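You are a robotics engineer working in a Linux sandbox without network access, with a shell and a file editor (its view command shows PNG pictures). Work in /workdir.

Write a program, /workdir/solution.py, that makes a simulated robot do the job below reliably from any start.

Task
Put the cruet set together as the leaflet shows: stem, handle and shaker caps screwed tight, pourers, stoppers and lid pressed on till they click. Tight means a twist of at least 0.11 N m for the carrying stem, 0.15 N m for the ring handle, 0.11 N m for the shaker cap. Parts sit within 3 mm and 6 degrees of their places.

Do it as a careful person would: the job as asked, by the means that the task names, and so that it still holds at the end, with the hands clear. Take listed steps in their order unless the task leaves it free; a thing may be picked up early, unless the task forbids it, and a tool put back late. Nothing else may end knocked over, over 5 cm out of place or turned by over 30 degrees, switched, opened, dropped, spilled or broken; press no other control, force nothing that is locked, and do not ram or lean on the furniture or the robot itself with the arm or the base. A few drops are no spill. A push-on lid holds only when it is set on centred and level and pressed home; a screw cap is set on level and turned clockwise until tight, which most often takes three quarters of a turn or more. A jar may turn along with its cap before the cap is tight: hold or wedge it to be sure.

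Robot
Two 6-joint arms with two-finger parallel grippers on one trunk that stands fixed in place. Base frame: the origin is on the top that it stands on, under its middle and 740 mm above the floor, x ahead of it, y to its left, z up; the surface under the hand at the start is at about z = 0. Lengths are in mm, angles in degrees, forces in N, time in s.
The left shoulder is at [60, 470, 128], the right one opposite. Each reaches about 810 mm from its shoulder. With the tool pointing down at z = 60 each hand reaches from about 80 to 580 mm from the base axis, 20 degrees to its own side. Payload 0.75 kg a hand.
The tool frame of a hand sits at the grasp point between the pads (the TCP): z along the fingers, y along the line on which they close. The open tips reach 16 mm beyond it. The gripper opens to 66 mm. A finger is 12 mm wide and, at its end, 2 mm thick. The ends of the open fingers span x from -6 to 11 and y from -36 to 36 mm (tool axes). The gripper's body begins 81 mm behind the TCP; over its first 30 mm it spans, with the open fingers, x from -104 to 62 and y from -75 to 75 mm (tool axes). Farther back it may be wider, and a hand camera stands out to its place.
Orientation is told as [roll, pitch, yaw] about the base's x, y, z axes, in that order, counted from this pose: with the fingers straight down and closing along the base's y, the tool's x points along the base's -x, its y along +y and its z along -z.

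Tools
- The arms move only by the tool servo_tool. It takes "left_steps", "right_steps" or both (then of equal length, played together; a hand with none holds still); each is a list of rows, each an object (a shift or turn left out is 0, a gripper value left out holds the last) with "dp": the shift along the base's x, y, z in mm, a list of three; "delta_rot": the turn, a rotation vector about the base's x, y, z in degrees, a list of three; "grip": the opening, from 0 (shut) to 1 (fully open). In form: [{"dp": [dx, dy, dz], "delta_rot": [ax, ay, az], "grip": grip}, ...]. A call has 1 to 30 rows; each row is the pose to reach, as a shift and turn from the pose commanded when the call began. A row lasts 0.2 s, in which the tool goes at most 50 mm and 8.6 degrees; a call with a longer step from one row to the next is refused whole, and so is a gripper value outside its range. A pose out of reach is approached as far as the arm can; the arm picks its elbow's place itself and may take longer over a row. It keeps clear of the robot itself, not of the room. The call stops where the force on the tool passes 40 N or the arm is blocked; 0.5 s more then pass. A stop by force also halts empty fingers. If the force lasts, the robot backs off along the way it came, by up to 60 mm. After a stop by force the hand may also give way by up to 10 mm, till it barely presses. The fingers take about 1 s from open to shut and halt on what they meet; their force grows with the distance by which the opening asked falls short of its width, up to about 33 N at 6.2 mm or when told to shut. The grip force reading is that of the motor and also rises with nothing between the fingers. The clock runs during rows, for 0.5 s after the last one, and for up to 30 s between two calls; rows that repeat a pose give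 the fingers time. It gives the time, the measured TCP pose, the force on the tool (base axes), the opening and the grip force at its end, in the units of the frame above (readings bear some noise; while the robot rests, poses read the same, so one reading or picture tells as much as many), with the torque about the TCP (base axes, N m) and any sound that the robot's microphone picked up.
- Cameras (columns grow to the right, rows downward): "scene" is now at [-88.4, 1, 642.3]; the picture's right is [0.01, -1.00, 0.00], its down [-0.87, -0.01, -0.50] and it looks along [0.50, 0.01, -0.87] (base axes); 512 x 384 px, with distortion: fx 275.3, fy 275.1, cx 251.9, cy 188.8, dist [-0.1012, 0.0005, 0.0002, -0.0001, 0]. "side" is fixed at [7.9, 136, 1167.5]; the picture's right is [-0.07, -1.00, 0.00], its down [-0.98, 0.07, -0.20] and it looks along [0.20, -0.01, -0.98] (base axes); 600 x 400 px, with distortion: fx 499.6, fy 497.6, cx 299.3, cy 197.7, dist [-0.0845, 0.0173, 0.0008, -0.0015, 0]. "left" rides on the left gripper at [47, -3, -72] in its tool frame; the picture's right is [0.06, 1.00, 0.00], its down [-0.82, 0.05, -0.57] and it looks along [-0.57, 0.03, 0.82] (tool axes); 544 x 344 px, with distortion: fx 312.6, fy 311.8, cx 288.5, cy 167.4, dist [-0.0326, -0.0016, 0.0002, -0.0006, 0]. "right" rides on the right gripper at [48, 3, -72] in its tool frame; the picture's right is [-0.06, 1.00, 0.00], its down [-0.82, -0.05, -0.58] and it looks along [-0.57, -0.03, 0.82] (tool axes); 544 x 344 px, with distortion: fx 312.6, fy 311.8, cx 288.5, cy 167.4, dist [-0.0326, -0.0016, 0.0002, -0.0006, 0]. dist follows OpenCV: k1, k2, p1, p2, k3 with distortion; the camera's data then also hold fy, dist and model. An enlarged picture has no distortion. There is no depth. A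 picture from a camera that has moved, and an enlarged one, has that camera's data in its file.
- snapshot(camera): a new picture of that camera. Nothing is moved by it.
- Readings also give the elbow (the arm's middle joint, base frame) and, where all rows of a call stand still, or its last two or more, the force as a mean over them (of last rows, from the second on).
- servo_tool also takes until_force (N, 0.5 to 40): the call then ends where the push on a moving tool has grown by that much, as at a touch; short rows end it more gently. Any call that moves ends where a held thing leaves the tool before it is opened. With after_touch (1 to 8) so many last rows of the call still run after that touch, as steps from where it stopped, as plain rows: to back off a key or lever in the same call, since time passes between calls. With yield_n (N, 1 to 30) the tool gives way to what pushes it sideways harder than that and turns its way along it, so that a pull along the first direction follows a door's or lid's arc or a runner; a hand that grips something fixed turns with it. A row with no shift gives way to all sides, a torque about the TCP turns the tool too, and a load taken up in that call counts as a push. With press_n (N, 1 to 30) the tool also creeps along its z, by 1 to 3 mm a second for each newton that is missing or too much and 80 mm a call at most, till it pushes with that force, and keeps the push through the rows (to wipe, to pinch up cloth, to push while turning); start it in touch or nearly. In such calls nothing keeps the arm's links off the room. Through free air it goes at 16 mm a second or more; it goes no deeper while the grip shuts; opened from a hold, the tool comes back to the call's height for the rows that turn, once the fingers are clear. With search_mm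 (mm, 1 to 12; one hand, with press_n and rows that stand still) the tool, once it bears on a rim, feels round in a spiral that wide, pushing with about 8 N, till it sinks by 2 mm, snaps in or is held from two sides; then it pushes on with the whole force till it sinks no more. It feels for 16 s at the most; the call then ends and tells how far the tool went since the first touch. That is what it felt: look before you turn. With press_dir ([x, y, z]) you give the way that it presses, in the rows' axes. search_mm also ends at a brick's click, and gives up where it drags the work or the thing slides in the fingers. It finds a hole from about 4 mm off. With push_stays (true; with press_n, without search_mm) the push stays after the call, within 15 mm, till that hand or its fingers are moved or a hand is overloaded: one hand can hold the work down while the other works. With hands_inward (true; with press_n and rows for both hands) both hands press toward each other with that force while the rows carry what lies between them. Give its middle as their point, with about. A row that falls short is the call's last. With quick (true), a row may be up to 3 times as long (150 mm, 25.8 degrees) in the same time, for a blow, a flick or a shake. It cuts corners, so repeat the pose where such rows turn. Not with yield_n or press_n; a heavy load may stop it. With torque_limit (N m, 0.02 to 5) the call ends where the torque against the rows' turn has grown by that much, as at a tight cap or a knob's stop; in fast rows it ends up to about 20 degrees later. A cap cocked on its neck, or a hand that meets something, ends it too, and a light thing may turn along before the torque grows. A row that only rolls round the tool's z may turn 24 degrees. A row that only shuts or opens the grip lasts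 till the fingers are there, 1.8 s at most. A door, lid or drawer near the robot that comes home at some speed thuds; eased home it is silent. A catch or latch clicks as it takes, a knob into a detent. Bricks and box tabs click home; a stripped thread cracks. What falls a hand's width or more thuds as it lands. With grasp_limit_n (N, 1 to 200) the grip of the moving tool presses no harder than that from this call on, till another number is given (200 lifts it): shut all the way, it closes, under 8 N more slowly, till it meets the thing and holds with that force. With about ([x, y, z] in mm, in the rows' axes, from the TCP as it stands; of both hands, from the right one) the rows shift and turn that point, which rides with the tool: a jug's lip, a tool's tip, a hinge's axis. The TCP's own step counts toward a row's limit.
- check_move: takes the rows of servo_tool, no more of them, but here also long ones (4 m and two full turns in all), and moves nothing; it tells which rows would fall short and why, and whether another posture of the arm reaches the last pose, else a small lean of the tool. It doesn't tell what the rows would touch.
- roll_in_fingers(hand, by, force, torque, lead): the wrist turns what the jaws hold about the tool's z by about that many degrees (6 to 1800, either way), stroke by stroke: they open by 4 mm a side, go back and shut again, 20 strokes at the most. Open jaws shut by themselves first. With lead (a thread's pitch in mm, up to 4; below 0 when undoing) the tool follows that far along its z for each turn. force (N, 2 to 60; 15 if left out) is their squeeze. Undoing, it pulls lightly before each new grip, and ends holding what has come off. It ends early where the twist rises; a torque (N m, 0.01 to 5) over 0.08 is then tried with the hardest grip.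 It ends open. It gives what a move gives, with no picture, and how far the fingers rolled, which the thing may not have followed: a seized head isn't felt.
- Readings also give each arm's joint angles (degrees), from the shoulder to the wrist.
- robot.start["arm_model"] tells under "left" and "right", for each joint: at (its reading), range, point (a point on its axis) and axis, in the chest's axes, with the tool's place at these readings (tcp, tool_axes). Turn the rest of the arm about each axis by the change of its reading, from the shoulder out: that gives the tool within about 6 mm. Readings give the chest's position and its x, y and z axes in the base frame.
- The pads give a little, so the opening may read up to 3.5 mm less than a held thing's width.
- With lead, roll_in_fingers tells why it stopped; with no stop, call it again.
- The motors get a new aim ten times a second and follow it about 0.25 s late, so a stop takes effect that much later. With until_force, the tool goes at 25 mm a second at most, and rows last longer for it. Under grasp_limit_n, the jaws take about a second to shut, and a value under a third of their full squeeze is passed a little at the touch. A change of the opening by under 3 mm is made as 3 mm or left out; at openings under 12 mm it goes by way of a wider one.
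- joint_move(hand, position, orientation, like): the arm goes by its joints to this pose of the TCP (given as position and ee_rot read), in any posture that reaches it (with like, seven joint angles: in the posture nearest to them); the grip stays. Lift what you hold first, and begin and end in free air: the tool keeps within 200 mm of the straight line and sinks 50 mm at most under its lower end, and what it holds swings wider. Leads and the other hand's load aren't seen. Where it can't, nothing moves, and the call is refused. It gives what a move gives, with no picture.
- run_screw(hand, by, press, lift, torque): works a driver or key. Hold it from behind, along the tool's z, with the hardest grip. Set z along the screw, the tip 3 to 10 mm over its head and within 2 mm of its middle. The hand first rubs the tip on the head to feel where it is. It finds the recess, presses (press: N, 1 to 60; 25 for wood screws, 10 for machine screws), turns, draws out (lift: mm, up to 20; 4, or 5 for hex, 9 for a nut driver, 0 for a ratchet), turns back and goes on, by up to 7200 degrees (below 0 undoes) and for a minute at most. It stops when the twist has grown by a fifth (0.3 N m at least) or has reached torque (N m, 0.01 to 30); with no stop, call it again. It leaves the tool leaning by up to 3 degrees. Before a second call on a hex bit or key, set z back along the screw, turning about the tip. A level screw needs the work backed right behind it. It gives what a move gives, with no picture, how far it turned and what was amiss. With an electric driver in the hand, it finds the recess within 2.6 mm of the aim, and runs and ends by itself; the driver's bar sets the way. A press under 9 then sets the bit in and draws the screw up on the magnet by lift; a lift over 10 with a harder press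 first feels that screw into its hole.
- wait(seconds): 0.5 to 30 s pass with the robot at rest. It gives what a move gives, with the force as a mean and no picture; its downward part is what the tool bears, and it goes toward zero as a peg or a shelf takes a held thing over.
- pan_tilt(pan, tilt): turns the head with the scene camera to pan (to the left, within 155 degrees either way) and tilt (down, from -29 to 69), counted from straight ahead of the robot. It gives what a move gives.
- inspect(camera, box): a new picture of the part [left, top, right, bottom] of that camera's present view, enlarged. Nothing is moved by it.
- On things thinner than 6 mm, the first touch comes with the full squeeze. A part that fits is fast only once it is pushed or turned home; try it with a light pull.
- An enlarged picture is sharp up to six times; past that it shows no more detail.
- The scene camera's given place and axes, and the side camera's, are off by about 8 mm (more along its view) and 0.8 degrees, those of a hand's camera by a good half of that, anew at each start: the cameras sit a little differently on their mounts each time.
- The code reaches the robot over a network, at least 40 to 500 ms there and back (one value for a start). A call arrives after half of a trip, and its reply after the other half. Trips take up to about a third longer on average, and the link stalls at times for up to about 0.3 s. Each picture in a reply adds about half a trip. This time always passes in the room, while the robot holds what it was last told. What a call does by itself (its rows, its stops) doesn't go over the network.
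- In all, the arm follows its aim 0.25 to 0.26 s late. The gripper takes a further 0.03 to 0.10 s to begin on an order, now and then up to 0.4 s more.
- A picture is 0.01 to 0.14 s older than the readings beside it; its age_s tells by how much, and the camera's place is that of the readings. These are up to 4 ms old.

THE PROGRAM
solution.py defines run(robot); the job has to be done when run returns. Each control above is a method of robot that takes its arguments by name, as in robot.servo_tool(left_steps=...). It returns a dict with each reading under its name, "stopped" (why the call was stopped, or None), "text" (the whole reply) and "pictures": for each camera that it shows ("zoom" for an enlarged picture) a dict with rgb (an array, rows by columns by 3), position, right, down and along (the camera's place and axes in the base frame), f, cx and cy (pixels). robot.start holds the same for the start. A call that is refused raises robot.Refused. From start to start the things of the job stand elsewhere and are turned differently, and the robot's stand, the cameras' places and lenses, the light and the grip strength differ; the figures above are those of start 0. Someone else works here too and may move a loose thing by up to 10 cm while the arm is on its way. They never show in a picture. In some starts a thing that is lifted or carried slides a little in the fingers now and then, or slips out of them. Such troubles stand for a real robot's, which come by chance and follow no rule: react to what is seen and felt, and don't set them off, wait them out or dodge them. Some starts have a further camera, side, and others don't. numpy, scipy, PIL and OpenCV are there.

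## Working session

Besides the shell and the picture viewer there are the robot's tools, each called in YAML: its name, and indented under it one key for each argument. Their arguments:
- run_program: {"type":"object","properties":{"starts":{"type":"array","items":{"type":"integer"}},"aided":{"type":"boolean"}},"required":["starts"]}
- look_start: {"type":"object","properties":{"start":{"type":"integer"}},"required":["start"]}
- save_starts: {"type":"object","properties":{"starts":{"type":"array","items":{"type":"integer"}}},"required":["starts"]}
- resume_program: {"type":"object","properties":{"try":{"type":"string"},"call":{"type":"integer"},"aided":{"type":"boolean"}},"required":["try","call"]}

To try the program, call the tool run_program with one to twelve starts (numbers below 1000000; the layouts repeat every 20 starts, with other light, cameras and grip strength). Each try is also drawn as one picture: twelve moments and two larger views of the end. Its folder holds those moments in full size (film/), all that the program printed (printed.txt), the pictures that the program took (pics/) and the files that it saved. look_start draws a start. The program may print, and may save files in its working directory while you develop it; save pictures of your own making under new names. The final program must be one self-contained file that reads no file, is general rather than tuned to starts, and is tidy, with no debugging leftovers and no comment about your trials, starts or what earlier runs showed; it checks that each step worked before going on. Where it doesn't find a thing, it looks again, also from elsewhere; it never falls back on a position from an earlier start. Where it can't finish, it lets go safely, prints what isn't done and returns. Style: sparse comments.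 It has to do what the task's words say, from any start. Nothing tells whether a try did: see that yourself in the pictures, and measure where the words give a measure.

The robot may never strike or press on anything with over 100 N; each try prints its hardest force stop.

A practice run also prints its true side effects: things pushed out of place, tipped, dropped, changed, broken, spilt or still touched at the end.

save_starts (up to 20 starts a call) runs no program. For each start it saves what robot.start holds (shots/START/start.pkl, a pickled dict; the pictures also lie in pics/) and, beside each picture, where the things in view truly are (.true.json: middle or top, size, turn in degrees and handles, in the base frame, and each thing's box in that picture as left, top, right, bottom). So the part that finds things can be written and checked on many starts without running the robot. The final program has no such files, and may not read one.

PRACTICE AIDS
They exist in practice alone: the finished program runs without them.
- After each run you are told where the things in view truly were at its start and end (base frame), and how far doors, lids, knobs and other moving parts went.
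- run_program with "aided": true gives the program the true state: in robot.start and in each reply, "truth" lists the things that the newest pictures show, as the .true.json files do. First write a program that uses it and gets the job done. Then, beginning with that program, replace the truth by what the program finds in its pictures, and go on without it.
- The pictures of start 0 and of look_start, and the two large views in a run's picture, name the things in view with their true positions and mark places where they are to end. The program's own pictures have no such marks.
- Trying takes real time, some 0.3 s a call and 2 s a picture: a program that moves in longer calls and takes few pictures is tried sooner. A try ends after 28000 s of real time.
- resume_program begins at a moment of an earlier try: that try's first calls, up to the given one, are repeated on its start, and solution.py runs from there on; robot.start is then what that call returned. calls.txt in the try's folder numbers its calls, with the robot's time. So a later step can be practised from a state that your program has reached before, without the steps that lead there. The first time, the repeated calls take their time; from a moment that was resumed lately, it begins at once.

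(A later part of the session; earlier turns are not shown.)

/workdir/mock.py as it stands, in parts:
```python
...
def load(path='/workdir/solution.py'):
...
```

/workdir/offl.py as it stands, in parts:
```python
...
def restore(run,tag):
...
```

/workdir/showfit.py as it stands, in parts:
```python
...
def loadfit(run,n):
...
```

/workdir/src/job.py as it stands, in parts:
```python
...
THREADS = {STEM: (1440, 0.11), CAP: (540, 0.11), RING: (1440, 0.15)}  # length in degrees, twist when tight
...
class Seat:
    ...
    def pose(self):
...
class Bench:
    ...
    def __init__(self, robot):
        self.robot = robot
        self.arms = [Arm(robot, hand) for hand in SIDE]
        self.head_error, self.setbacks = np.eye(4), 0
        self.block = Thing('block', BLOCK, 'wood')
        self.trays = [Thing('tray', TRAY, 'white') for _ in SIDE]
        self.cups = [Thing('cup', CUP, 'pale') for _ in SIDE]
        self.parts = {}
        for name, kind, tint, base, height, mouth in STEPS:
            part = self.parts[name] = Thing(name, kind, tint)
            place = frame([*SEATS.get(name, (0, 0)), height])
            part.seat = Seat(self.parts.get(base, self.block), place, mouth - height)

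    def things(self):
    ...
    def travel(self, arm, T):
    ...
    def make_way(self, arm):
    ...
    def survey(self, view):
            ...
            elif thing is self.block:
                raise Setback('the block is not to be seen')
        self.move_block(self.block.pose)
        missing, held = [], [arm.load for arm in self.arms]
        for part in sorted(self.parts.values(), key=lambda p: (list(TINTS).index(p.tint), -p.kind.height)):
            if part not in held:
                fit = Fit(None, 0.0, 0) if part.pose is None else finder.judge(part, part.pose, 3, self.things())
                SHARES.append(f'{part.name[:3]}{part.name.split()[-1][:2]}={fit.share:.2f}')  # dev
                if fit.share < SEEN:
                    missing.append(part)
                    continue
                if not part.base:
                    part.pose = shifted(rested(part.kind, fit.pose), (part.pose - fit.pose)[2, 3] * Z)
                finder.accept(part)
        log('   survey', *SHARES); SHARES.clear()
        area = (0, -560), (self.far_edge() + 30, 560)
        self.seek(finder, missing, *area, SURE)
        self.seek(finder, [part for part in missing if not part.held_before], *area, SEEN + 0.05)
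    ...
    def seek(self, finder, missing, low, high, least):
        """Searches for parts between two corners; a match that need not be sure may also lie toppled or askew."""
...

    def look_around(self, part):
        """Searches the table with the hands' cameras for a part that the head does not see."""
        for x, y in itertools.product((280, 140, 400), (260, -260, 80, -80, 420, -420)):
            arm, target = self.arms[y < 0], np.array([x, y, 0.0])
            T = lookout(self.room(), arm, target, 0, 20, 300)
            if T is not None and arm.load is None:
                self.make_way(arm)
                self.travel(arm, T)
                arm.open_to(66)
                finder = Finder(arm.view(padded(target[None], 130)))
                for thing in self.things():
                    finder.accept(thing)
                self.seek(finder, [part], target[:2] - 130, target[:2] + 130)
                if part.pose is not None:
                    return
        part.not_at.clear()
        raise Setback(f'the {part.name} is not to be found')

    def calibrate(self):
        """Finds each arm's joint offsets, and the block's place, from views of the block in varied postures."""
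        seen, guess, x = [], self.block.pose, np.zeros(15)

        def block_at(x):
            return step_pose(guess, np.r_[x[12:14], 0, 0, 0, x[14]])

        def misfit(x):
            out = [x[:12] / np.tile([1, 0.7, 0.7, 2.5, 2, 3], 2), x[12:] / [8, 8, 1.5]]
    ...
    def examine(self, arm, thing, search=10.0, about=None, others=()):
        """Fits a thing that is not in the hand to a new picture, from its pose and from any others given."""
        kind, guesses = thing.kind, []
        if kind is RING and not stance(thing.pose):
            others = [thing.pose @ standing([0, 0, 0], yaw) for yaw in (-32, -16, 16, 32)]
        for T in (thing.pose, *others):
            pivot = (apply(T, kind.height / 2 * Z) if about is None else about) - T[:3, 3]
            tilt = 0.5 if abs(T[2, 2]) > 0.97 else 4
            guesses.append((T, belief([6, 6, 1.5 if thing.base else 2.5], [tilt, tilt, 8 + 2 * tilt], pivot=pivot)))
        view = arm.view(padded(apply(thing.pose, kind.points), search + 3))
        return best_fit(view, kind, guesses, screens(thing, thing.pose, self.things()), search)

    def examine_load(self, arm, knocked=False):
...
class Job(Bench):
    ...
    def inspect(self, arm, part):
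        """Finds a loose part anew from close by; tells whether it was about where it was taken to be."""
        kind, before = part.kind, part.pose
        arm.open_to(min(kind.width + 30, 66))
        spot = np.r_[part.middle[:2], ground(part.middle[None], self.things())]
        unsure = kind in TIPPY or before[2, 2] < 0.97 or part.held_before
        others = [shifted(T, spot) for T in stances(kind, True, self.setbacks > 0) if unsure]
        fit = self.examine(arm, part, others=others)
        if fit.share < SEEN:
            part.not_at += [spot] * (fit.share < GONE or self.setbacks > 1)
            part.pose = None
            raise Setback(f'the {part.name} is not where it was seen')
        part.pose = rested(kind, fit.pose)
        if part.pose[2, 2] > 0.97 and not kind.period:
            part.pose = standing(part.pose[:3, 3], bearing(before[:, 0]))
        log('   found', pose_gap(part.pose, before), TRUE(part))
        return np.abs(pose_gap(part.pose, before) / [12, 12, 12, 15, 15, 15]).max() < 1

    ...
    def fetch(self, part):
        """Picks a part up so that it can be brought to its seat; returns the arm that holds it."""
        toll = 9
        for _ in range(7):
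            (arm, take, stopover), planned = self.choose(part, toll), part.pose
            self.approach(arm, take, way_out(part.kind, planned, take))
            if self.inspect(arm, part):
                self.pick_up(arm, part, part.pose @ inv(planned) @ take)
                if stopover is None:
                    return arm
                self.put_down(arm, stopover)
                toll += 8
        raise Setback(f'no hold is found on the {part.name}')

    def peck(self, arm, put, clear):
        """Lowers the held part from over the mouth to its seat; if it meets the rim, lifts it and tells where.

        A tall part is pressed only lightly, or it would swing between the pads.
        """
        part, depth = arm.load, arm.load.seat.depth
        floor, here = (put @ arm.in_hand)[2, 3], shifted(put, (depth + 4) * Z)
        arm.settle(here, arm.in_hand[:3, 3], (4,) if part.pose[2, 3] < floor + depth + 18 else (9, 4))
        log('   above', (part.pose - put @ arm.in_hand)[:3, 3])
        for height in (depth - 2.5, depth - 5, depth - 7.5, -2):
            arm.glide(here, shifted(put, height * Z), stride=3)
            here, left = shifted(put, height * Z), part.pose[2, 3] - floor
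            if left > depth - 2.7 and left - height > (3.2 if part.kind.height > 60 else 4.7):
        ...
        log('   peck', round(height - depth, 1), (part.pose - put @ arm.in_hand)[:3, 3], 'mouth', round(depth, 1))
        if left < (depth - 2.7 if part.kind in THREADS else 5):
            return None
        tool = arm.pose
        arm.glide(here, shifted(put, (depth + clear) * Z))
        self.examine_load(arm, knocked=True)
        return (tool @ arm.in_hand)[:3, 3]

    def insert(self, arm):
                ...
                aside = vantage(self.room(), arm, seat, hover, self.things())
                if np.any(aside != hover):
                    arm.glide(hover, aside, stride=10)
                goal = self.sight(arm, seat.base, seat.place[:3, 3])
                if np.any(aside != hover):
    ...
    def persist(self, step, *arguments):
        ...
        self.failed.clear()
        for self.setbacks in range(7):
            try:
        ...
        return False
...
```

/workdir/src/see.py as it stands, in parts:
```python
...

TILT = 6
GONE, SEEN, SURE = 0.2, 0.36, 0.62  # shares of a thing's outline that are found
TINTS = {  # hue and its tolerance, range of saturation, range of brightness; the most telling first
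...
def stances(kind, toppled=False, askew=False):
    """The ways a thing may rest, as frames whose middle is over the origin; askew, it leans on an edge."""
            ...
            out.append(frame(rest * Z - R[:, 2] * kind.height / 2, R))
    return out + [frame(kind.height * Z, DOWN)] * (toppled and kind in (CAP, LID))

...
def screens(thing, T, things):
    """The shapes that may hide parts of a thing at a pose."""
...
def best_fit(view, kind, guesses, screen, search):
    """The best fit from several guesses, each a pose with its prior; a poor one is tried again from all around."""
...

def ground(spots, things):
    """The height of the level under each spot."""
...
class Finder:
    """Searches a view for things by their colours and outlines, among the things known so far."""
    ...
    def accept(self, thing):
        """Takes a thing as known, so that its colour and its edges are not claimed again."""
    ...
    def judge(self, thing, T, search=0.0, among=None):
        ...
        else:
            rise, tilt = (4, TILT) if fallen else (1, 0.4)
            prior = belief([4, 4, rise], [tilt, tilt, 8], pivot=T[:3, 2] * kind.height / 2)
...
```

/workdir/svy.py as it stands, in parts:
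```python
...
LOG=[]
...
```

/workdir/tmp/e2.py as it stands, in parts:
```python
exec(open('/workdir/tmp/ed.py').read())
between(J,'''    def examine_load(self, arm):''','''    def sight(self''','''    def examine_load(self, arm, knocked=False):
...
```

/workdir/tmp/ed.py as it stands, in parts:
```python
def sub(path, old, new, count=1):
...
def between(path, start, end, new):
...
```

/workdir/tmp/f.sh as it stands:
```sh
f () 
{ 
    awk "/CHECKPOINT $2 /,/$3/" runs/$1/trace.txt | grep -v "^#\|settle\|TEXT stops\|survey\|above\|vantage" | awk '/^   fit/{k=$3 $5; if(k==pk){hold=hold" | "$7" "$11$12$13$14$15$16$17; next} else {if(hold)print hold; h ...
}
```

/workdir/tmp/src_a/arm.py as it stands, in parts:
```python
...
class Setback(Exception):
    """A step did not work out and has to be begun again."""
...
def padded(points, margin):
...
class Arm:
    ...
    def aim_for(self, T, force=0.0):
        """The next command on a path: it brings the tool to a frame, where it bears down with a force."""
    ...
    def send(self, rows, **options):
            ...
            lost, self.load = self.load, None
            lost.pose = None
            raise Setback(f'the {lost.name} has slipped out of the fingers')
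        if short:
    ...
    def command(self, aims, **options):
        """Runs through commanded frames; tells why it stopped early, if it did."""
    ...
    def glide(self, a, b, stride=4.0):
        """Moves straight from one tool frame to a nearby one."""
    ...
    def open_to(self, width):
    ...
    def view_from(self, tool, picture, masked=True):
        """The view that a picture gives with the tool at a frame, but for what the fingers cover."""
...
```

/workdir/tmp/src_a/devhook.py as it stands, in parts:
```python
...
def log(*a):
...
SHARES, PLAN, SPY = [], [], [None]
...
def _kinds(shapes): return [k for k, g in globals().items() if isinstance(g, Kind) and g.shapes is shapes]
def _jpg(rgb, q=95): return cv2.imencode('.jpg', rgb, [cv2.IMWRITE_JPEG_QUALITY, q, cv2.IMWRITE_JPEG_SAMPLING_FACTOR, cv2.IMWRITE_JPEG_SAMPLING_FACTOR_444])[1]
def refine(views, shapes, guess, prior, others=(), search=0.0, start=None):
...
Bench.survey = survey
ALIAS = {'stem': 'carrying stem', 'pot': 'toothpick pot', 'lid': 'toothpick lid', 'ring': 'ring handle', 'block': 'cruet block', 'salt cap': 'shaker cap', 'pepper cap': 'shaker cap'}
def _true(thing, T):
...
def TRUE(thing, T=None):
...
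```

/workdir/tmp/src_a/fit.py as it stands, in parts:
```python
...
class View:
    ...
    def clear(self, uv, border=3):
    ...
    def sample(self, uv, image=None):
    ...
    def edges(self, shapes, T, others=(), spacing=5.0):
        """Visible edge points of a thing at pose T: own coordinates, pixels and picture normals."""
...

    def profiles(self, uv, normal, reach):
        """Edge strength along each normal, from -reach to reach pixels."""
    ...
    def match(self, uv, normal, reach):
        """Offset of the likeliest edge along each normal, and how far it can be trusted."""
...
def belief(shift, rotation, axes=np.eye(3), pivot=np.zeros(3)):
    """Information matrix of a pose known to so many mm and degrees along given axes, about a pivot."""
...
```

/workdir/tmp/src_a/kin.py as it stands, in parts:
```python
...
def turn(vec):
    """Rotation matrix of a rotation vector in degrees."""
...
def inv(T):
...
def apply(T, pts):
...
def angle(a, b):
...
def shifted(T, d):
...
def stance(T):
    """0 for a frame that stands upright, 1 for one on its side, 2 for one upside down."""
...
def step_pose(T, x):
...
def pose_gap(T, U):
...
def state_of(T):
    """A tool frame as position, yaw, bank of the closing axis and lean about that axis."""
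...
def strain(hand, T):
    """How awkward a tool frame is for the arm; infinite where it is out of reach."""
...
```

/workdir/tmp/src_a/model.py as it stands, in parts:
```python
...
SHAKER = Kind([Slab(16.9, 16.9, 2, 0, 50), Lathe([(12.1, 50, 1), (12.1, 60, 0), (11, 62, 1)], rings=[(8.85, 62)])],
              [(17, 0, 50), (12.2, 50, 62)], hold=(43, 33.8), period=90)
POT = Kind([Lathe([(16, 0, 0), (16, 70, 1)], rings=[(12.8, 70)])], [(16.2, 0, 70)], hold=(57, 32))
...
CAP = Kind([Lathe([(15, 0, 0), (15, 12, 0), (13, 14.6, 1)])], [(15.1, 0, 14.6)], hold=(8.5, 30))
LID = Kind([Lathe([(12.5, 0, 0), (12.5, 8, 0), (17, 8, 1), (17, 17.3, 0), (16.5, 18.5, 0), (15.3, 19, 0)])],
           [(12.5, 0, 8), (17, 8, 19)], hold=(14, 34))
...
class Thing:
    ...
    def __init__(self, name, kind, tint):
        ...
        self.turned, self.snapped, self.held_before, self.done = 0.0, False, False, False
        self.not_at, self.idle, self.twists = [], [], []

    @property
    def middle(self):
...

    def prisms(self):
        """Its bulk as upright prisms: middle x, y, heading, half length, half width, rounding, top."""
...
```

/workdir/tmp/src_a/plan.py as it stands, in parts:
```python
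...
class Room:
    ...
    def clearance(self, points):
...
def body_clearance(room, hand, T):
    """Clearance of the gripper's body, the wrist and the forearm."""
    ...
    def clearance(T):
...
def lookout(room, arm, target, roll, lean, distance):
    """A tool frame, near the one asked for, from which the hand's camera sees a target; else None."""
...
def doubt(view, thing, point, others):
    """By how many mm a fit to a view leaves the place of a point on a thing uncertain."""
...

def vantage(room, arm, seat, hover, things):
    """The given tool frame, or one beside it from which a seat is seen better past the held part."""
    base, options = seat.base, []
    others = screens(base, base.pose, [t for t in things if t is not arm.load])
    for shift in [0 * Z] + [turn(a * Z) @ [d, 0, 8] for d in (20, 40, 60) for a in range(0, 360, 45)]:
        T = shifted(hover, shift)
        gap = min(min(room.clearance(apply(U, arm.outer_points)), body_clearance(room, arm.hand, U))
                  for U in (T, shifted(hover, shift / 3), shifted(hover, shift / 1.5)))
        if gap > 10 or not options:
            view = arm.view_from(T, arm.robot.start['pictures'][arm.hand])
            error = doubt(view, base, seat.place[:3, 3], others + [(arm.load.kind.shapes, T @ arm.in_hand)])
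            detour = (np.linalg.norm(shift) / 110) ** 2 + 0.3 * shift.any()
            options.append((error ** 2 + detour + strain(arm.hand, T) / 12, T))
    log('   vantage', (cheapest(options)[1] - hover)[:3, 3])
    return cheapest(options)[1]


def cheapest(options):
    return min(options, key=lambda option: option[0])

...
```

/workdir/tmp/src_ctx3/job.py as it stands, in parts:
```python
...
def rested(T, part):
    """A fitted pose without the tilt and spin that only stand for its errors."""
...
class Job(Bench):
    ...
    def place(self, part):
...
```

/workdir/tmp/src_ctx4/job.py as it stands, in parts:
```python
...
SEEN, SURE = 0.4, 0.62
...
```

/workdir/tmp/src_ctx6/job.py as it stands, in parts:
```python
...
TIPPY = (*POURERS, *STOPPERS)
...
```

```bash
cd /workdir && awk '/CHECKPOINT vinegar_pourer/,/CHECKPOINT oil_stopper/' runs/030_start300/trace.txt | grep -v "^#\|settle\|TEXT stops\|survey\|above\|POURER call" | cut -c1-170 | head -30; grep -c "n 0 moved\|n [0-9] moved\|n 1[0-9] moved" runs/02[678]*/trace.txt runs/030*/trace.txt | grep -v ":0" | tr '\n' ' '
```

```text
CHECKPOINT vinegar_pourer call 289 t 486.4
SURVEY call 296 t 491.7 cpu 2.5 unknown [] off [('oil stopper', '<oil stopper 279,202 z4-26 y-87 t0 err [ 5.6 -1.7 -0.2]>'), ('salt shaker', '<salt shaker 196,257 z4-66 y
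CHOOSE vinegar pourer right 11.9 11.9 73 [ 276.6 -323.6   28.6 -123.4   -9.    17.2]  False
   options [(0.85, -123), (0.85, -120), (0.51, 60), (0.26, 140), (0.26, 40), (0.24, -40)]
   found [-4.3  0.  -0.6  2.4 -1.5  1. ] <vinegar pourer 277,-316 z3-32 y-75 t92 err [-3.5 -3.  -1.2]>
   vantage [0. 0. 0.]
   fit 88 VINEGAR call 311 share 0.00 n 0 moved [0. 0. 0. 0. 0. 0.] at [320.5 -21.7  13. ]
SETBACK the vinegar cruet is not where it was seen
SURVEY call 320 t 531.8 cpu 2.3 unknown [] off [('vinegar pourer', '<vinegar pourer 260,-538 z205-253 y179 t48 err [-6.9 -3.4 -0. ]>'), ('oil stopper', '<oil stopper 279,
   vantage [0. 0. 0.]
   fit 95 VINEGAR call 324 share 0.00 n 0 moved [0. 0. 0. 0. 0. 0.] at [320.5 -21.6  13. ]
SETBACK the vinegar cruet is not where it was seen
SURVEY call 333 t 552.4 cpu 2.2 unknown [] off [('vinegar pourer', '<vinegar pourer 261,-539 z205-254 y179 t48 err [-7.3 -3.1 -0.5]>'), ('oil stopper', '<oil stopper 279,
   vantage [0. 0. 0.]
   fit 102 VINEGAR call 337 share 0.97 n 16 moved [-1.8  6.   1.8  0.   0.  -0. ] at [318.7 -15.7  14.8]
   aim [0. 0. 0.] [0. 0. 0.] [318.7 -15.7  94.8]
   peck -7.5 [ 0.3  1.2 11.6] mouth 12.0
   aim [-0.2 -1.1  0. ] [0.2 0.6 0. ] [318.7 -15.7  94.8]
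   peck -7.5 [ 1.   1.3 11.7] mouth 12.0
   aim [-1.2 -1.3  0. ] [0.4 0.8 0. ] [318.7 -15.7  94.8]
   peck -5.0 [ 0.7  0.9 11.7] mouth 12.0
   vantage [0. 0. 0.]
   fit 112 VINEGAR call 359 share 0.00 n 0 moved [0. 0. 0. 0. 0. 0.] at [318.7 -15.7  13. ]
SETBACK the vinegar cruet is not where it was seen
SURVEY call 376 t 609.3 cpu 2.6 unknown [] off [('oil stopper', '<oil stopper 279,202 z4-26 y-87 t0 err [ 5.6 -1.7 -0.2]>'), ('salt shaker', '<salt shaker 196,257 z4-66 y
CHOOSE vinegar pourer left 9.4 9.4 73 [ 161.2 -177.5   25.2 -139.7   17.   -17. ]  False
   options [(0.69, 40), (0.69, 40), (0.54, -140), (0.28, -110), (0.27, 137), (0.26, -135)]
   found [ 1.8 -1.   0.1 -1.2  1.5 -0. ] <vinegar pourer 160,-179 z-3-29 y-36 t92 err [ 4.2 -3.2 -0.1]>
   vantage [0. 0. 0.]
   fit 129 VINEGAR call 395 share 0.70 n 263 moved [ 1.6  0.2  1.6  0.1 -0.4 -2.4] at [322.1 -21.4  14.6]
runs/026_start234/trace.txt:2 runs/030_start300/trace.txt:4 runs/030_start335/trace.txt:1 
```

```bash
cd /workdir && cat offl.py; cat > tmp/x.py <<'E'
from offl import *
from showfit import loadfit
job=restore('030_start300','vinegar_pourer')
arm=job.arms[1]; p=job.parts['vinegar pourer']
D=loadfit('030_start300',88); H=loadfit('030_start300',87)
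hover=D['camera']@inv(arm.mount); arm.in_hand=inv(H['camera']@inv(arm.mount))@H['pose']; arm.load=p; p.pose=hover@arm.in_hand; arm.width=26
print(state_of(hover))
room=job.room(); seat=p.seat; base=seat.base
others=screens(base, base.pose, [t for t in job.things() if t is not arm.load])
for up in (8,40):
  for d in (0,20,40,60,90):
    row=[]
    for a in range(0,360,45):
        s=turn(a*Z)@[d,0,up]; T=shifted(hover,s)
        gap = min(min(room.clearance(apply(U, arm.outer_points)), body_clearance(room, arm.hand, U)) for U in (T, shifted(hover, s / 3), shifted(hover, s / 1.5)))
        v=arm.view_from(T, arm.robot.start['pictures'][arm.hand])
        row.append(f'{gap:3.0f}/{doubt(v, base, seat.place[:3, 3], others + [(p.kind.shapes, T @ arm.in_hand)]):.1f}/{min(strain(arm.hand,T),99):2.0f}')
    print(up,d,*row)
E
python3 - < tmp/x.py
```

```text
"""offline: restore(run, tag) gives a Job from a checkpoint"""
from svy import *
def restore(run,tag):
    class R:
        start=pickle.load(open('/workdir/shots/0/start.pkl','rb'))
    job=Job(R()); S=pickle.load(open(f'/workdir/runs/{run}/cp_{tag}.pkl','rb')); get=lambda n: n and job.parts.get(n,job.block)
    for t,T in zip((job.block,*job.trays,*job.cups),S['flat']): t.pose=T
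    for n,s in S['parts'].items(): p=job.parts[n]; p.pose,p.base,p.place,p.turned,p.snapped,p.done,p.held_before=s[0],get(s[1]),*(s+s[-1:])[2:7]
    for a,s in zip(job.arms,S['arms']): a.offsets,a.mount,a.nominal=s[:3]
    return job
[325.08 -31.62 152.31 114.67   0.31 -72.13]
8 0  27/9.0/ 0  27/9.0/ 0  27/9.0/ 0  27/9.0/ 0  27/9.0/ 0  27/9.0/ 0  27/9.0/ 0  27/9.0/ 0
8 20  27/9.0/ 0  27/9.0/ 0  27/9.0/ 0  23/9.0/ 0  18/9.0/ 0  26/9.0/ 0  27/9.0/ 0  27/9.0/ 0
8 40  27/9.0/ 0  27/9.0/ 0  27/9.0/ 0  10/9.0/ 0  -2/9.0/ 0  20/9.0/ 0  27/9.0/ 0  27/9.0/ 0
8 60  17/9.0/ 0  27/9.0/ 0  25/9.0/ 0  -3/9.0/ 0  -6/9.0/ 0  20/9.0/ 0  27/9.0/ 0  27/9.0/ 0
8 90 -13/9.0/ 0  13/9.0/ 0  18/9.0/ 0  -3/9.0/ 0  -8/9.0/ 0  22/9.0/ 0  29/4.1/ 0  13/9.0/ 0
40 0  30/9.0/ 0  30/9.0/ 0  30/9.0/ 0  30/9.0/ 0  30/9.0/ 0  30/9.0/ 0  30/9.0/ 0  30/9.0/ 0
40 20  30/9.0/ 0  30/9.0/ 0  30/9.0/ 0  30/9.0/ 0  24/9.0/ 0  30/9.0/ 0  30/9.0/ 0  30/9.0/ 0
40 40  30/9.0/ 0  30/9.0/ 0  30/9.0/ 0  21/9.0/ 0   9/9.0/ 0  25/9.0/ 0  30/9.0/ 0  30/9.0/ 0
40 60  17/9.0/ 0  30/9.0/ 0  30/9.0/ 0  12/9.0/ 0   1/9.0/ 0  20/9.0/ 0  30/9.0/ 0  30/9.0/ 0
40 90 -13/9.0/ 0  13/9.0/ 0  30/9.0/ 0   5/9.0/ 0  -6/9.0/ 0  22/9.0/ 0  30/9.0/ 0  13/9.0/ 0
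```

```bash
cd /workdir && cat > tmp/x.py <<'E'
from showfit import *
import glob,re
rows=[]
for f in sorted(glob.glob('/workdir/runs/02[4-8]*/trace.txt')+glob.glob('/workdir/runs/030*/trace.txt')):
    run=f.split('/')[-2]; L=open(f).read().split('\n'); want=False
    for l in L:
        if l.startswith('CHOOSE salt shaker'): want=True
        m=re.match(r'   fit (\d+) SHAKER',l)
        if m and want:
            want=False
            try: D=loadfit(run,int(m[1]))
            except Exception: continue
            v=D['view']; P,uv,n=v.edges(D['shapes'],D['pose'],D['screen'])
            if len(P)<5: continue
            g=np.mean([v.sample(uv+k*n).min(1) for k in (-3,3)],axis=0)
            rows.append((round(D['share'],2),round(float(np.mean(g>248)),2),round(float(np.mean(g>240)),2),int(np.median(g)),run[:3]+run[9:],int(m[1])))
rows.sort(); print(len(rows)); print(rows[:22]); print(sorted(rows,key=lambda r:-r[2])[:14])
E
python3 - < tmp/x.py
```

```text
78
[(0.07, 0.0, 0.0, 156, '024185', 79), (0.08, 0.0, 0.0, 172, '030309', 171), (0.13, 0.0, 0.0, 144, '030338', 289), (0.16, 0.28, 0.31, 221, '030333', 175), (0.17, 0.83, 0.87, 253, '030333', 171), (0.19, 0.0, 0.0, 136, '026236', 77), (0.21, 0.53, 0.56, 250, '030333', 173), (0.24, 0.73, 0.79, 253, '030333', 174), (0.25, 0.55, 0.59, 253, '030333', 172), (0.29, 0.0, 0.0, 144, '030335', 161), (0.34, 0.0, 0.0, 118, '030335', 160), (0.35, 0.0, 0.0, 99, '030335', 159), (0.38, 0.45, 0.57, 243, '030333', 176), (0.51, 0.0, 0.0, 118, '030335', 162), (0.6, 0.0, 0.0, 156, '028264', 146), (0.61, 0.0, 0.0, 132, '027257', 116), (0.61, 0.0, 0.0, 150, '028268', 124), (0.61, 0.0, 0.0, 180, '028262', 137), (0.63, 0.0, 0.0, 129, '024189', 90), (0.63, 0.0, 0.0, 138, '030309', 182), (0.63, 0.0, 0.0, 144, '027256', 132), (0.63, 0.0, 0.0,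 155, '030311', 167)]
[(0.17, 0.83, 0.87, 253, '030333', 171), (0.24, 0.73, 0.79, 253, '030333', 174), (0.25, 0.55, 0.59, 253, '030333', 172), (0.38, 0.45, 0.57, 243, '030333', 176), (0.21, 0.53, 0.56, 250, '030333', 173), (0.16, 0.28, 0.31, 221, '030333', 175), (0.7, 0.01, 0.02, 176, '027250', 144), (0.07, 0.0, 0.0, 156, '024185', 79), (0.08, 0.0, 0.0, 172, '030309', 171), (0.13, 0.0, 0.0, 144, '030338', 289), (0.19, 0.0, 0.0, 136, '026236', 77), (0.29, 0.0, 0.0, 144, '030335', 161), (0.34, 0.0, 0.0, 118, '030335', 160), (0.35, 0.0, 0.0, 99, '030335', 159)]
```

```bash
cd /workdir && python3 showfit.py 030_start333 tmp/a.png 4 0.7 171 172 175 176 177 180 183 184; . tmp/f.sh; f 030_start333 salt_shaker 'CHECKPOINT pepper' 130 | grep -v "seek\|options\|SURVEY" | head -30;  python3 showfit.py 030_start333 tmp/b.png 1 0.6 s0011 2>&1 | tail -1
```

```text
CHECKPOINT salt_shaker call 627 t 1045.0
CHOOSE salt shaker left 1.7 1.7 15 [236.7 311.5  58.6 -89.2   0.   15. ]  False
   fit 171 SHAKER call 637 share 0.17 n 284 moved [ 0.3 -1.9 -0.7 -0.  -0.1 -0.1] at [237.  314.2   3.3]
SETBACK the salt shaker is not where it was seen
CHOOSE salt shaker left 5.9 5.9 58 [ 234.7  342.3   32.8 -179.5    0.   -30.5]  False
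   fit 172 SHAKER call 686 share 0.25 n 221 moved [ 4.3 -2.  -1.2  0.7 -1.6  5.2] at [228.4 370.5  19.8]
SETBACK the salt shaker is not where it was seen
CHOOSE salt shaker left 13.8 13.8 53 [ 235.5  342.    32.2 -179.3    0.   -36.1]  False
   fit 173 SHAKER call 729 share 0.21 n 260 moved [-7.2 -6.2  5.3  4.7 -9.3  7.4] at [216.6 365.9  26.3]
SETBACK the salt shaker is not where it was seen
CHOOSE salt shaker left 8.9 8.9 10 [ 235.6  304.8   59.5 -101.7    0.   -10. ]  False
   fit 174 SHAKER call 741 share 0.24 n 350 moved [ 0.5 -2.6 -0.6 -0.4 -0.2  0.3] at [236.  301.5   3.4]
SETBACK the salt shaker is not where it was seen
CHOOSE salt shaker left 7.0 7.0 20 [231.6 365.4  54.2 -89.1   0.   20. ]  False
   fit 175 SHAKER call 772 share 0.16 n 284 moved [ -4.2 -11.9   0.2  -0.   -0.    8.8] at [227.3 359.2   0.3]
SETBACK the salt shaker is not where it was seen
SETBACK the salt shaker is not to be found
CHOOSE salt shaker left 7.6 7.6 20 [232.8 304.8  59.1 -11.8   0.  -20. ]  False
   fit 176 SHAKER call 843 share 0.38 n 348 moved [ 1.7 -1.5 -0.   0.1 -0.3  0.6] at [237.3 302.7   3.9]
   found [ 1.6 -1.5 -0.   0.   0.   0.6] <salt shaker 237,301 z4-66 y-102 t0 err [ 0.1  1.7 -0.1]>
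   fit 177 SHAKER call 849 share 0.58 n 271 moved [ 0.8  0.2 -0.2  0.1 -0.3 -0.6] at [238.2 303.    3.5] | 0.58 [0.80.2-0.20.1-0.3
   fit 180 SHAKER call 851 share 0.45 n 270 moved [ 0.2 -0.5 -0.1 -0.5 -0.1  1.2] at [237.4 303.3  31.2] | 0.45 [0.2-0.5-0.1-0.5-0
   fit 183 SHAKER call 853 share 0.75 n 270 moved [-0.5 -0.3  0.5  0.3  0.1 -0.8] at [250.5   4.2  60. ] | 0.75 [-0.5-0.30.50.30.1
   fit 186 BLOCK call 854 share 0.95 n 86 moved [-0.   1.5 -1.  -0.1  0.1 -0. ] at [324.6   1.9  -1. ]
   aim [0. 0. 0.] [0. 0. 0.] [250.8   4.2  12.1]
   peck -2.5 [ 0.9 -2.1 23.1] mouth 22.0
   fit 187 SHAKER call 860 share 0.76 n 270 moved [ 0.   0.1  0.   0.2 -0.  -0. ] at [251.6   4.2  48.4] | 0.76 [0.0.1-0.0.1-0.-0.
   aim [-0.5  1.2  0. ] [ 0.5 -1.   0. ] [250.8   4.2  12.1]
   peck -24.0 [ 0.1 -0.3  0.9] mouth 22.0
   seated salt shaker pecks 2 [-0.5  1.2] [-0.4  0.9  0.9] [-0.  0.  1.]
```

View /workdir/tmp/a.png

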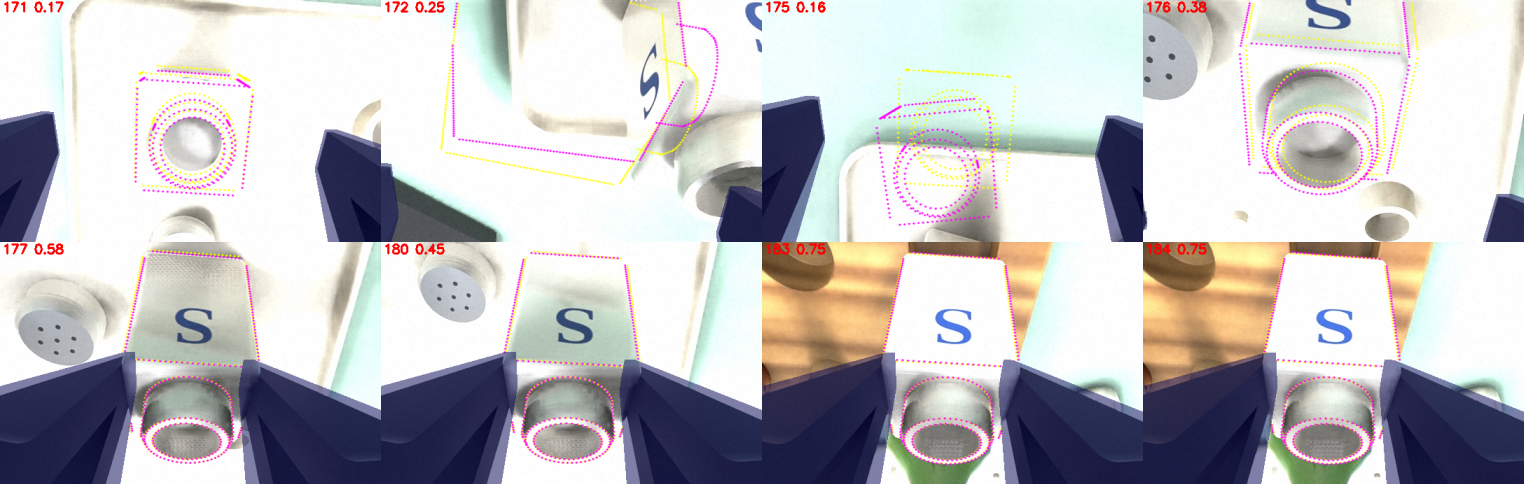

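```bash
cd /workdir && cat > tmp/x.py <<'E'
exec(open('/workdir/tmp/ed.py').read())
sub(S,'TILT = 6\n','')
sub(S,'(4, TILT) if fallen','(4, 6) if fallen')
sub(S,'kind in (CAP, LID))','kind in (CAP, LID, POT))')
sub(S,'''def ground(spots''','''def weigh(views, kind, T, screen):
    """Fits a thing from a rough pose to one view after another; returns the evidence for it, and the pose."""
    prior, evidence = belief([8, 8, 5], [7, 7, 12], pivot=T[:3, 2] * kind.height / 2), 0.0
    for view in views:
        fit = refine([view], kind.shapes, T, prior, screen, 5 if evidence else 15)
        if fit.share:
            evidence += fit.count * (fit.share - SEEN)
            T, prior = fit.pose, np.linalg.inv(np.linalg.inv(prior + fit.information) + np.eye(6))
    return evidence, T


def ground(spots''')
sub(F,'''    def profiles(self''','''    def glare(self, shapes, T):
        """The share of a thing's outline that lies where the picture is overexposed."""
        uv = self.edges(shapes, T)[1]
        return np.mean(self.sample(uv).min(1) > 245) if len(uv) else 0.0

    def profiles(self''')
sub(J,'''                if fit.share < SEEN:
                    missing.append(part)''','''                if fit.share < (GONE if part.done else SEEN):
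                    missing.append(part)''')
sub(J,"self.head_error, self.setbacks = np.eye(4), 0","self.head_error, self.earlier, self.setbacks = np.eye(4), None, 0")
between(J,'    def look_around','    def calibrate','''    def peer(self, target, radius, *posture):
        """A view of the surroundings of a point by the hand on that side, if it can take one."""
        arm = self.arms[int(target[1] < 0)]
        T = lookout(self.room(), arm, target, *posture)
        if T is None or arm.load:
            return None
        self.make_way(arm)
        self.travel(arm, T)
        arm.open_to(66)
        return arm.view(padded(target[None], radius))

    def look_around(self, part):
        """Searches the table with the hands' cameras for a part that the head does not see."""
        grid = np.array(list(itertools.product((140, 280, 400), (-420, -260, -80, 80, 260, 420), (0.0,))))
        for target in sorted(grid, key=lambda target: np.linalg.norm(target - part.last_at)):
            view = self.peer(target, 130, 0, 20, 300)
            if view:
                finder = Finder(view)
                for thing in self.things():
                    finder.accept(thing)
                for least in (SURE, SEEN + 0.05):
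                    self.seek(finder, [part], target[:2] - 130, target[:2] + 130, least)
                if part.pose is not None:
                    return
        part.not_at.clear()
        raise Setback(f'the {part.name} is not to be found')

    def spot(self, part):
        return np.r_[part.middle[:2], ground(part.middle[None], self.things())]

    def study(self, part):
        """Tells from several sides how a fallen part lies."""
        kind, screen = part.kind, screens(part, part.pose, self.things())
        views = [self.peer(part.middle, kind.height / 2 + 30, roll, -10, 200) for roll in (0, 115, -115)]
        poses = [part.pose] + [shifted(T, self.spot(part)) for T in stances(kind, True, True)]
        evidence, T = max((weigh(filter(None, views), kind, T, screen) for T in poses), key=lambda fit: fit[0])
        log('STUDY', part.name, STUDIED(self, part, views), round(evidence), round(angle(T[:3, 2], Z)), TRUE(part, T))
        if evidence < 0:
            part.not_at.append(part.middle)
            part.lose()
            raise Setback(f'the {part.name} is not where it was seen')
        part.pose = rested(kind, T)

''')
sub(J,'''        return best_fit(view, kind, guesses, screens(thing, thing.pose, self.things()), search)
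''','''        fit = best_fit(view, kind, guesses, screens(thing, thing.pose, self.things()), search)
        if thing.tint == 'white':
            fit.share /= 1 - 0.8 * view.glare(kind.shapes, fit.pose)
        return fit
''')
between(J,"        spot = np.r_[part.middle[:2], ground(part.middle[None], self.things())]\n        unsure","        part.pose = rested(kind, fit.pose)\n        if part.pose[2, 2]",'''        others = [shifted(T, self.spot(part)) for T in stances(kind, True, self.setbacks > 0) if kind in TIPPY]
        fit = self.examine(arm, part, others=others)
        if fit.share < SEEN:
            part.not_at += [part.middle] * (fit.share < GONE or self.setbacks > 1)
            part.lose()
            raise Setback(f'the {part.name} is not where it was seen')
''')
sub(J,'''        toll = 9
''','''        if part.held_before or (stance(part.pose) and part.kind not in TIPPY):
            self.study(part)
        toll = 9
''')
sub(J,'''        if left < (depth - 2.7 if part.kind in THREADS else 5):
            return None
        tool = arm.pose
''','''        tool = arm.pose
        if left < min(6, depth - 3.5):
            arm.command([arm.aim_for(tool, force=2)] * 2)
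            return None
''')
sub(J,'''                if np.any(aside != hover):
                    arm.glide(aside, hover, stride=10)
''','''                if part.kind is CAP:
                    goal[2, 3] = seat.pose[2, 3]
                if np.any(aside != hover):
                    arm.glide(aside, hover, stride=10)
''')
sub(J,'for self.setbacks in range(7)','for self.setbacks in range(9)')
sub(A,'''            lost.pose = None
''','''            lost.lose()
''')
sub(M,'''        self.not_at, self.idle, self.twists = [], [], []
''','''        self.not_at, self.idle, self.twists, self.last_at = [], [], [], 280 * X
''')
sub(M,'''    def prisms(self):''','''    def lose(self):
        self.last_at, self.pose = self.middle, None

    def prisms(self):''')
between(P,'def vantage(','def cheapest','''def vantage(room, arm, seat, hover, things):
    """The given tool frame, or one beside it or leaning otherwise, from which a seat is seen past the held part."""
    base, options = seat.base, []
    others = screens(base, base.pose, [t for t in things if t is not arm.load])
    shifts = [0 * Z] + [turn(a * Z) @ [d, 0, 8] for d in (20, 40, 60) for a in range(0, 360, 45)]
    for lean, shift in itertools.product((0, 20, 40) if state_of(hover)[5] < -25 else (0,), shifts):
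        way = [step_pose(hover, k / 3 * np.r_[shift, lean * hover[:3, 1]]) for k in (1, 2, 3)]
        gap = min(min(room.clearance(apply(T, arm.outer_points)), body_clearance(room, arm.hand, T)) for T in way)
        if gap > 10 or not options:
            T = way[-1] if options else hover
            view = arm.view_from(T, arm.robot.start['pictures'][arm.hand])
            error = doubt(view, base, seat.place[:3, 3], others + [(arm.load.kind.shapes, T @ arm.in_hand)])
            detour = (np.linalg.norm(shift) / 110) ** 2 + 0.3 * shift.any() + lean / 20
            options.append((error ** 2 + detour + strain(arm.hand, T) / 12, T))
    log('   vantage', pose_gap(cheapest(options)[1], hover), round(cheapest(options)[0], 1))
    return cheapest(options)[1]


''')
sub('/workdir/src/devhook.py','ALIAS = {','''def STUDIED(job, part, views):
    pickle.dump(dict(views=[dict(jpg=_jpg(v.rgb), f=v.f, centre=v.centre, camera=v.camera, covered=cv2.imencode('.png', v.covered)[1]) for v in views if v], truth=SPY[0].truth, name=part.name,
                     things=[(t.name, _kinds(t.kind.shapes)[0], t.pose) for t in job.things()]), open(f'fits/t{SPY[0].n:04d}.pkl', 'wb'))
    return f'call {SPY[0].n} views {[int(bool(v)) for v in views]}'
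ALIAS = {''')
E
python3 - < tmp/x.py; sed -n '/def survey/,/def peer/p' src/job.py; cat > tmp/x.py <<'E'
from offl import *
from showfit import loadfit
job=restore('030_start300','vinegar_pourer')
arm=job.arms[1]; p=job.parts['vinegar pourer']
D=loadfit('030_start300',88); H=loadfit('030_start300',87)
hover=D['camera']@inv(arm.mount); arm.in_hand=inv(H['camera']@inv(arm.mount))@H['pose']; arm.load=p; p.pose=hover@arm.in_hand; arm.width=26
T=vantage(job.room(),arm,p.seat,hover,job.things()); print(state_of(T),LOG[-1])
E
python3 - < tmp/x.py; cat tmp/m.py; sed -n 1,200p mock.py | head -70
```

```text
    def survey(self, view):
        """Checks in the head camera's view that everything is where it was, and seeks what is not."""
        finder = Finder(view)
        for thing in (self.block, *self.trays):
            fit, poses = Fit(None, 0.0, 0), stances(thing.kind)
            if thing.pose is not None:
                fit = finder.judge(thing, thing.pose, 8, self.things())
                poses = [T for T in poses if thing is not self.block or T[:3, 0] @ thing.pose[:3, 0] > 0]
            if fit.share < 0.7:
                fit = best_of(fit, finder.locate(thing, poses, (50, -480), (520, 480)))
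            log('   survey', thing.name, round(fit.share, 2))
            if fit.share > 0.3:
                thing.pose = view.on_table(fit.pose)
                finder.accept(thing)
            elif thing is self.block:
                raise Setback('the block is not to be seen')
        self.move_block(self.block.pose)
        missing, held = [], [arm.load for arm in self.arms]
        for part in sorted(self.parts.values(), key=lambda p: (list(TINTS).index(p.tint), -p.kind.height)):
            if part not in held:
                fit = Fit(None, 0.0, 0) if part.pose is None else finder.judge(part, part.pose, 3, self.things())
                SHARES.append(f'{part.name[:3]}{part.name.split()[-1][:2]}={fit.share:.2f}')  # dev
                if fit.share < (GONE if part.done else SEEN):
                    missing.append(part)
                    continue
                if not part.base:
                    part.pose = shifted(rested(part.kind, fit.pose), (part.pose - fit.pose)[2, 3] * Z)
                finder.accept(part)
        log('   survey', *SHARES); SHARES.clear()
        area = (0, -560), (self.far_edge() + 30, 560)
        self.seek(finder, missing, *area, SURE)
        self.seek(finder, [part for part in missing if not part.held_before], *area, SEEN + 0.05)
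        for cup, tray in zip(self.cups, self.trays):
            if tray.pose is not None:
                fit = finder.locate(cup, stances(CUP), tray.pose[:2, 3] - 90, tray.pose[:2, 3] + 90)
                cup.pose = rested(CUP, fit.pose) if fit.share > 0.55 else None
                log('   survey cup', round(fit.share, 2), fit.pose is not None and apply(inv(tray.pose), fit.pose[:3, 3]))
        if not self.setbacks:
            self.earlier = view
        finder.open *= changes(view, self.earlier)
        self.seek(finder, [part for part in missing if part.held_before and not part.done], (0, -560), (680, 560), 0.3)

    def seek(self, finder, missing, low, high, least):
        """Searches for parts between two corners; a match that need not be sure may also lie toppled or askew."""
        for part in sorted(missing, key=lambda part: part.done):
            if part not in finder.known:
                fits = [finder.locate(part, stances(part.kind, part.kind in TIPPY or least < SURE), low, high)]
                if least < SURE and self.setbacks:
                    fits.append(finder.locate(part, stances(part.kind, askew=True), low, high))
                fits += [finder.judge(part, shifted(part.seat.pose @ T, k * part.seat.depth * Z), 3)
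                         for T in stances(part.kind) for k in (0, 0.4, 0.8) if part.held_before]
                fit = best_of(*fits)
                log('   seek', part.name, round(fit.share, 2), fit.pose is not None and (fit.pose[:3, 3], fit.pose[:3, 2]), TRUE(part, fit.pose))
                if fit.share > least:
                    part.pose, part.base, part.done = rested(part.kind, fit.pose), None, False
                    finder.accept(part)

    def peer(self, target, radius, *posture):
[325.08 -31.62 152.31 114.67   0.31 -52.13]    vantage [  0.     0.     0.   -18.17  -8.35   0.11] 3.2
import mock,sys,os
for s in range(int(os.environ['K']),20,2): mock.trial(s,None,7)
"""Kinematic stand-in for the robot: tests planning and flow without pictures."""
import pickle, json, numpy as np, os, time, traceback
from dev import truth
def make(G, s, seed=None):
    globals().update({k: v for k, v in G.items() if not k.startswith('_') and k not in ('truth',)})
    rng = np.random.default_rng(seed or 0)
    class R:
        class Refused(Exception): pass
        def __init__(r):
            r.start = pickle.load(open(f'/workdir/shots/{s}/start.pkl', 'rb'))
            r.T = {h: read_pose(r.start, h) for h in SIDE}; r.w = {h: 66. for h in SIDE}; r.t = 0; r.calls = 0; r.pics = 0
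            r.C = {h: inv(r.T[h]) @ camera_frame(r.start['pictures'][h]) for h in SIDE}; r.want = 20; r.job = None; r.part = None
        def reply(r):
            d = {'stopped': None, 'text': 'heard: snap' if r.part and not r.job.arms[0].load and not r.job.arms[1].load and min(r.w.values()) < 14 else '', 't': round(r.t, 1)}
            tw = 0.5 if r.part and r.part.kind in THREADS and r.part.turned > THREADS[r.part.kind][0] else 0.1
            for h in SIDE:
                d.update({h + '_position': r.T[h][:3, 3].round(2).tolist(), h + '_ee_rot': Rotation.from_matrix(r.T[h][:3, :3] @ DOWN).as_euler('xyz', degrees=True).round(2).tolist(),
                          h + '_width': r.w[h], h + '_contact_force': [0, 0, 0], h + '_torque': [0, 0, tw], h + '_grip_force': 0, h + '_joint angles': [0] * 7})
            return d
        def pan_tilt(r, **kw): return r.reply()
        def servo_tool(r, **kw):
            r.calls += 1
            for h in SIDE:
                rows = kw.get(h + '_steps')
                if not rows: continue
                assert len(rows) <= 30
                T0 = prev = r.T[h]; w0 = r.w[h]
                for row in rows:
                    T = step_pose(T0, np.r_[row.get('dp', [0, 0, 0]), row.get('delta_rot', [0, 0, 0])])
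                    assert np.linalg.norm(T[:3, 3] - prev[:3, 3]) < 50 and np.linalg.norm(turn_of(T @ inv(prev))) < 8.6, 'row too long'
                    prev = T; r.t += .2
                    if 'grip' in row: r.w[h] = row['grip'] * 66 if row['grip'] else r.want * (len(rows) > 1)
                r.T[h] = prev; r.t += .5
            return r.reply()
        def joint_move(r, hand, position, orientation, like):
            r.T[hand] = frame(position, Rotation.from_euler('xyz', orientation, degrees=True).as_matrix() @ DOWN); r.t += 1
            return r.reply()
        def inspect(r, camera, box):
            r.pics += 1
            p = dict(r.start['pictures'][camera])
            if camera in SIDE:
                C = r.T[camera] @ r.C[camera]; p.update(position=C[:3, 3], right=C[:3, 0], down=C[:3, 1], along=C[:3, 2])
            return {'pictures': {'zoom': p}, 'stopped': None, 'text': ''}
    G['refine'] = lambda views, shapes, guess, prior, others=(), search=0., start=None: G['Fit'](guess, 1., 200, np.eye(6) * 10)
    G['Arm'].aim_for = lambda arm, T, force=0: T
    robot = R(); grip = G.setdefault('_grip', Job.grip); mount = G.setdefault('_mount', Job.mount)
    def wrapped(job, arm, part, width):
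        robot.want = width - 1.5; return grip(job, arm, part, width)
    Job.grip = wrapped
    def mounted(job, part):
        robot.part = part; return mount(job, part)
    Job.mount = mounted
    Job.overview = lambda job: (job.park(*job.arms), setattr(robot, 'pics', robot.pics + 6))
    Job.survey = lambda job, view: None
    def prepare(job):
        robot.job = job; job.overview()
        names = {'carrying stem': 'stem', 'toothpick pot': 'pot', 'toothpick lid': 'lid', 'ring handle': 'ring'}; lying = []
        for t in truth(s):
            c = np.array(t['centre'], float); n = names.get(t['name'], t['name'])
            if n == 'cruet block': job.block.pose = standing([*c[:2], 0], t['yaw'] if seed is None else rng.uniform(0, 360))
            if n == 'shaker cap': n = 'salt cap' if c[1] > 0 else 'pepper cap'
            if n in job.parts:
                p = job.parts[n]; p.pose = standing([*c[:2], 5 if p.kind in POURERS else 4], t['yaw'])
                if t['tilt'] > 20: lying.append(p)
        for k, (names, d) in enumerate(((('stem', 'pot', 'salt shaker', 'oil cruet'), (1.5, 4.5)), (('ring', 'lid', 'pepper shaker', 'vinegar cruet'), (2, -3)))):
            c = np.mean([job.parts[n].pose[:2, 3] for n in names], axis=0) + d
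            job.trays[k].pose = standing([*c, 0], bearing(job.parts[names[2]].pose[:, 0]) + 90)
            job.cups[k].pose = job.trays[k].pose @ frame([-5, 60 - 120 * k, 4])
        for p in lying:
            spot = np.r_[p.pose[:2, 3], 4]; room = job.room(p, *job.trays, *[q for q in lying if q.pose[2,2]>.9])
```

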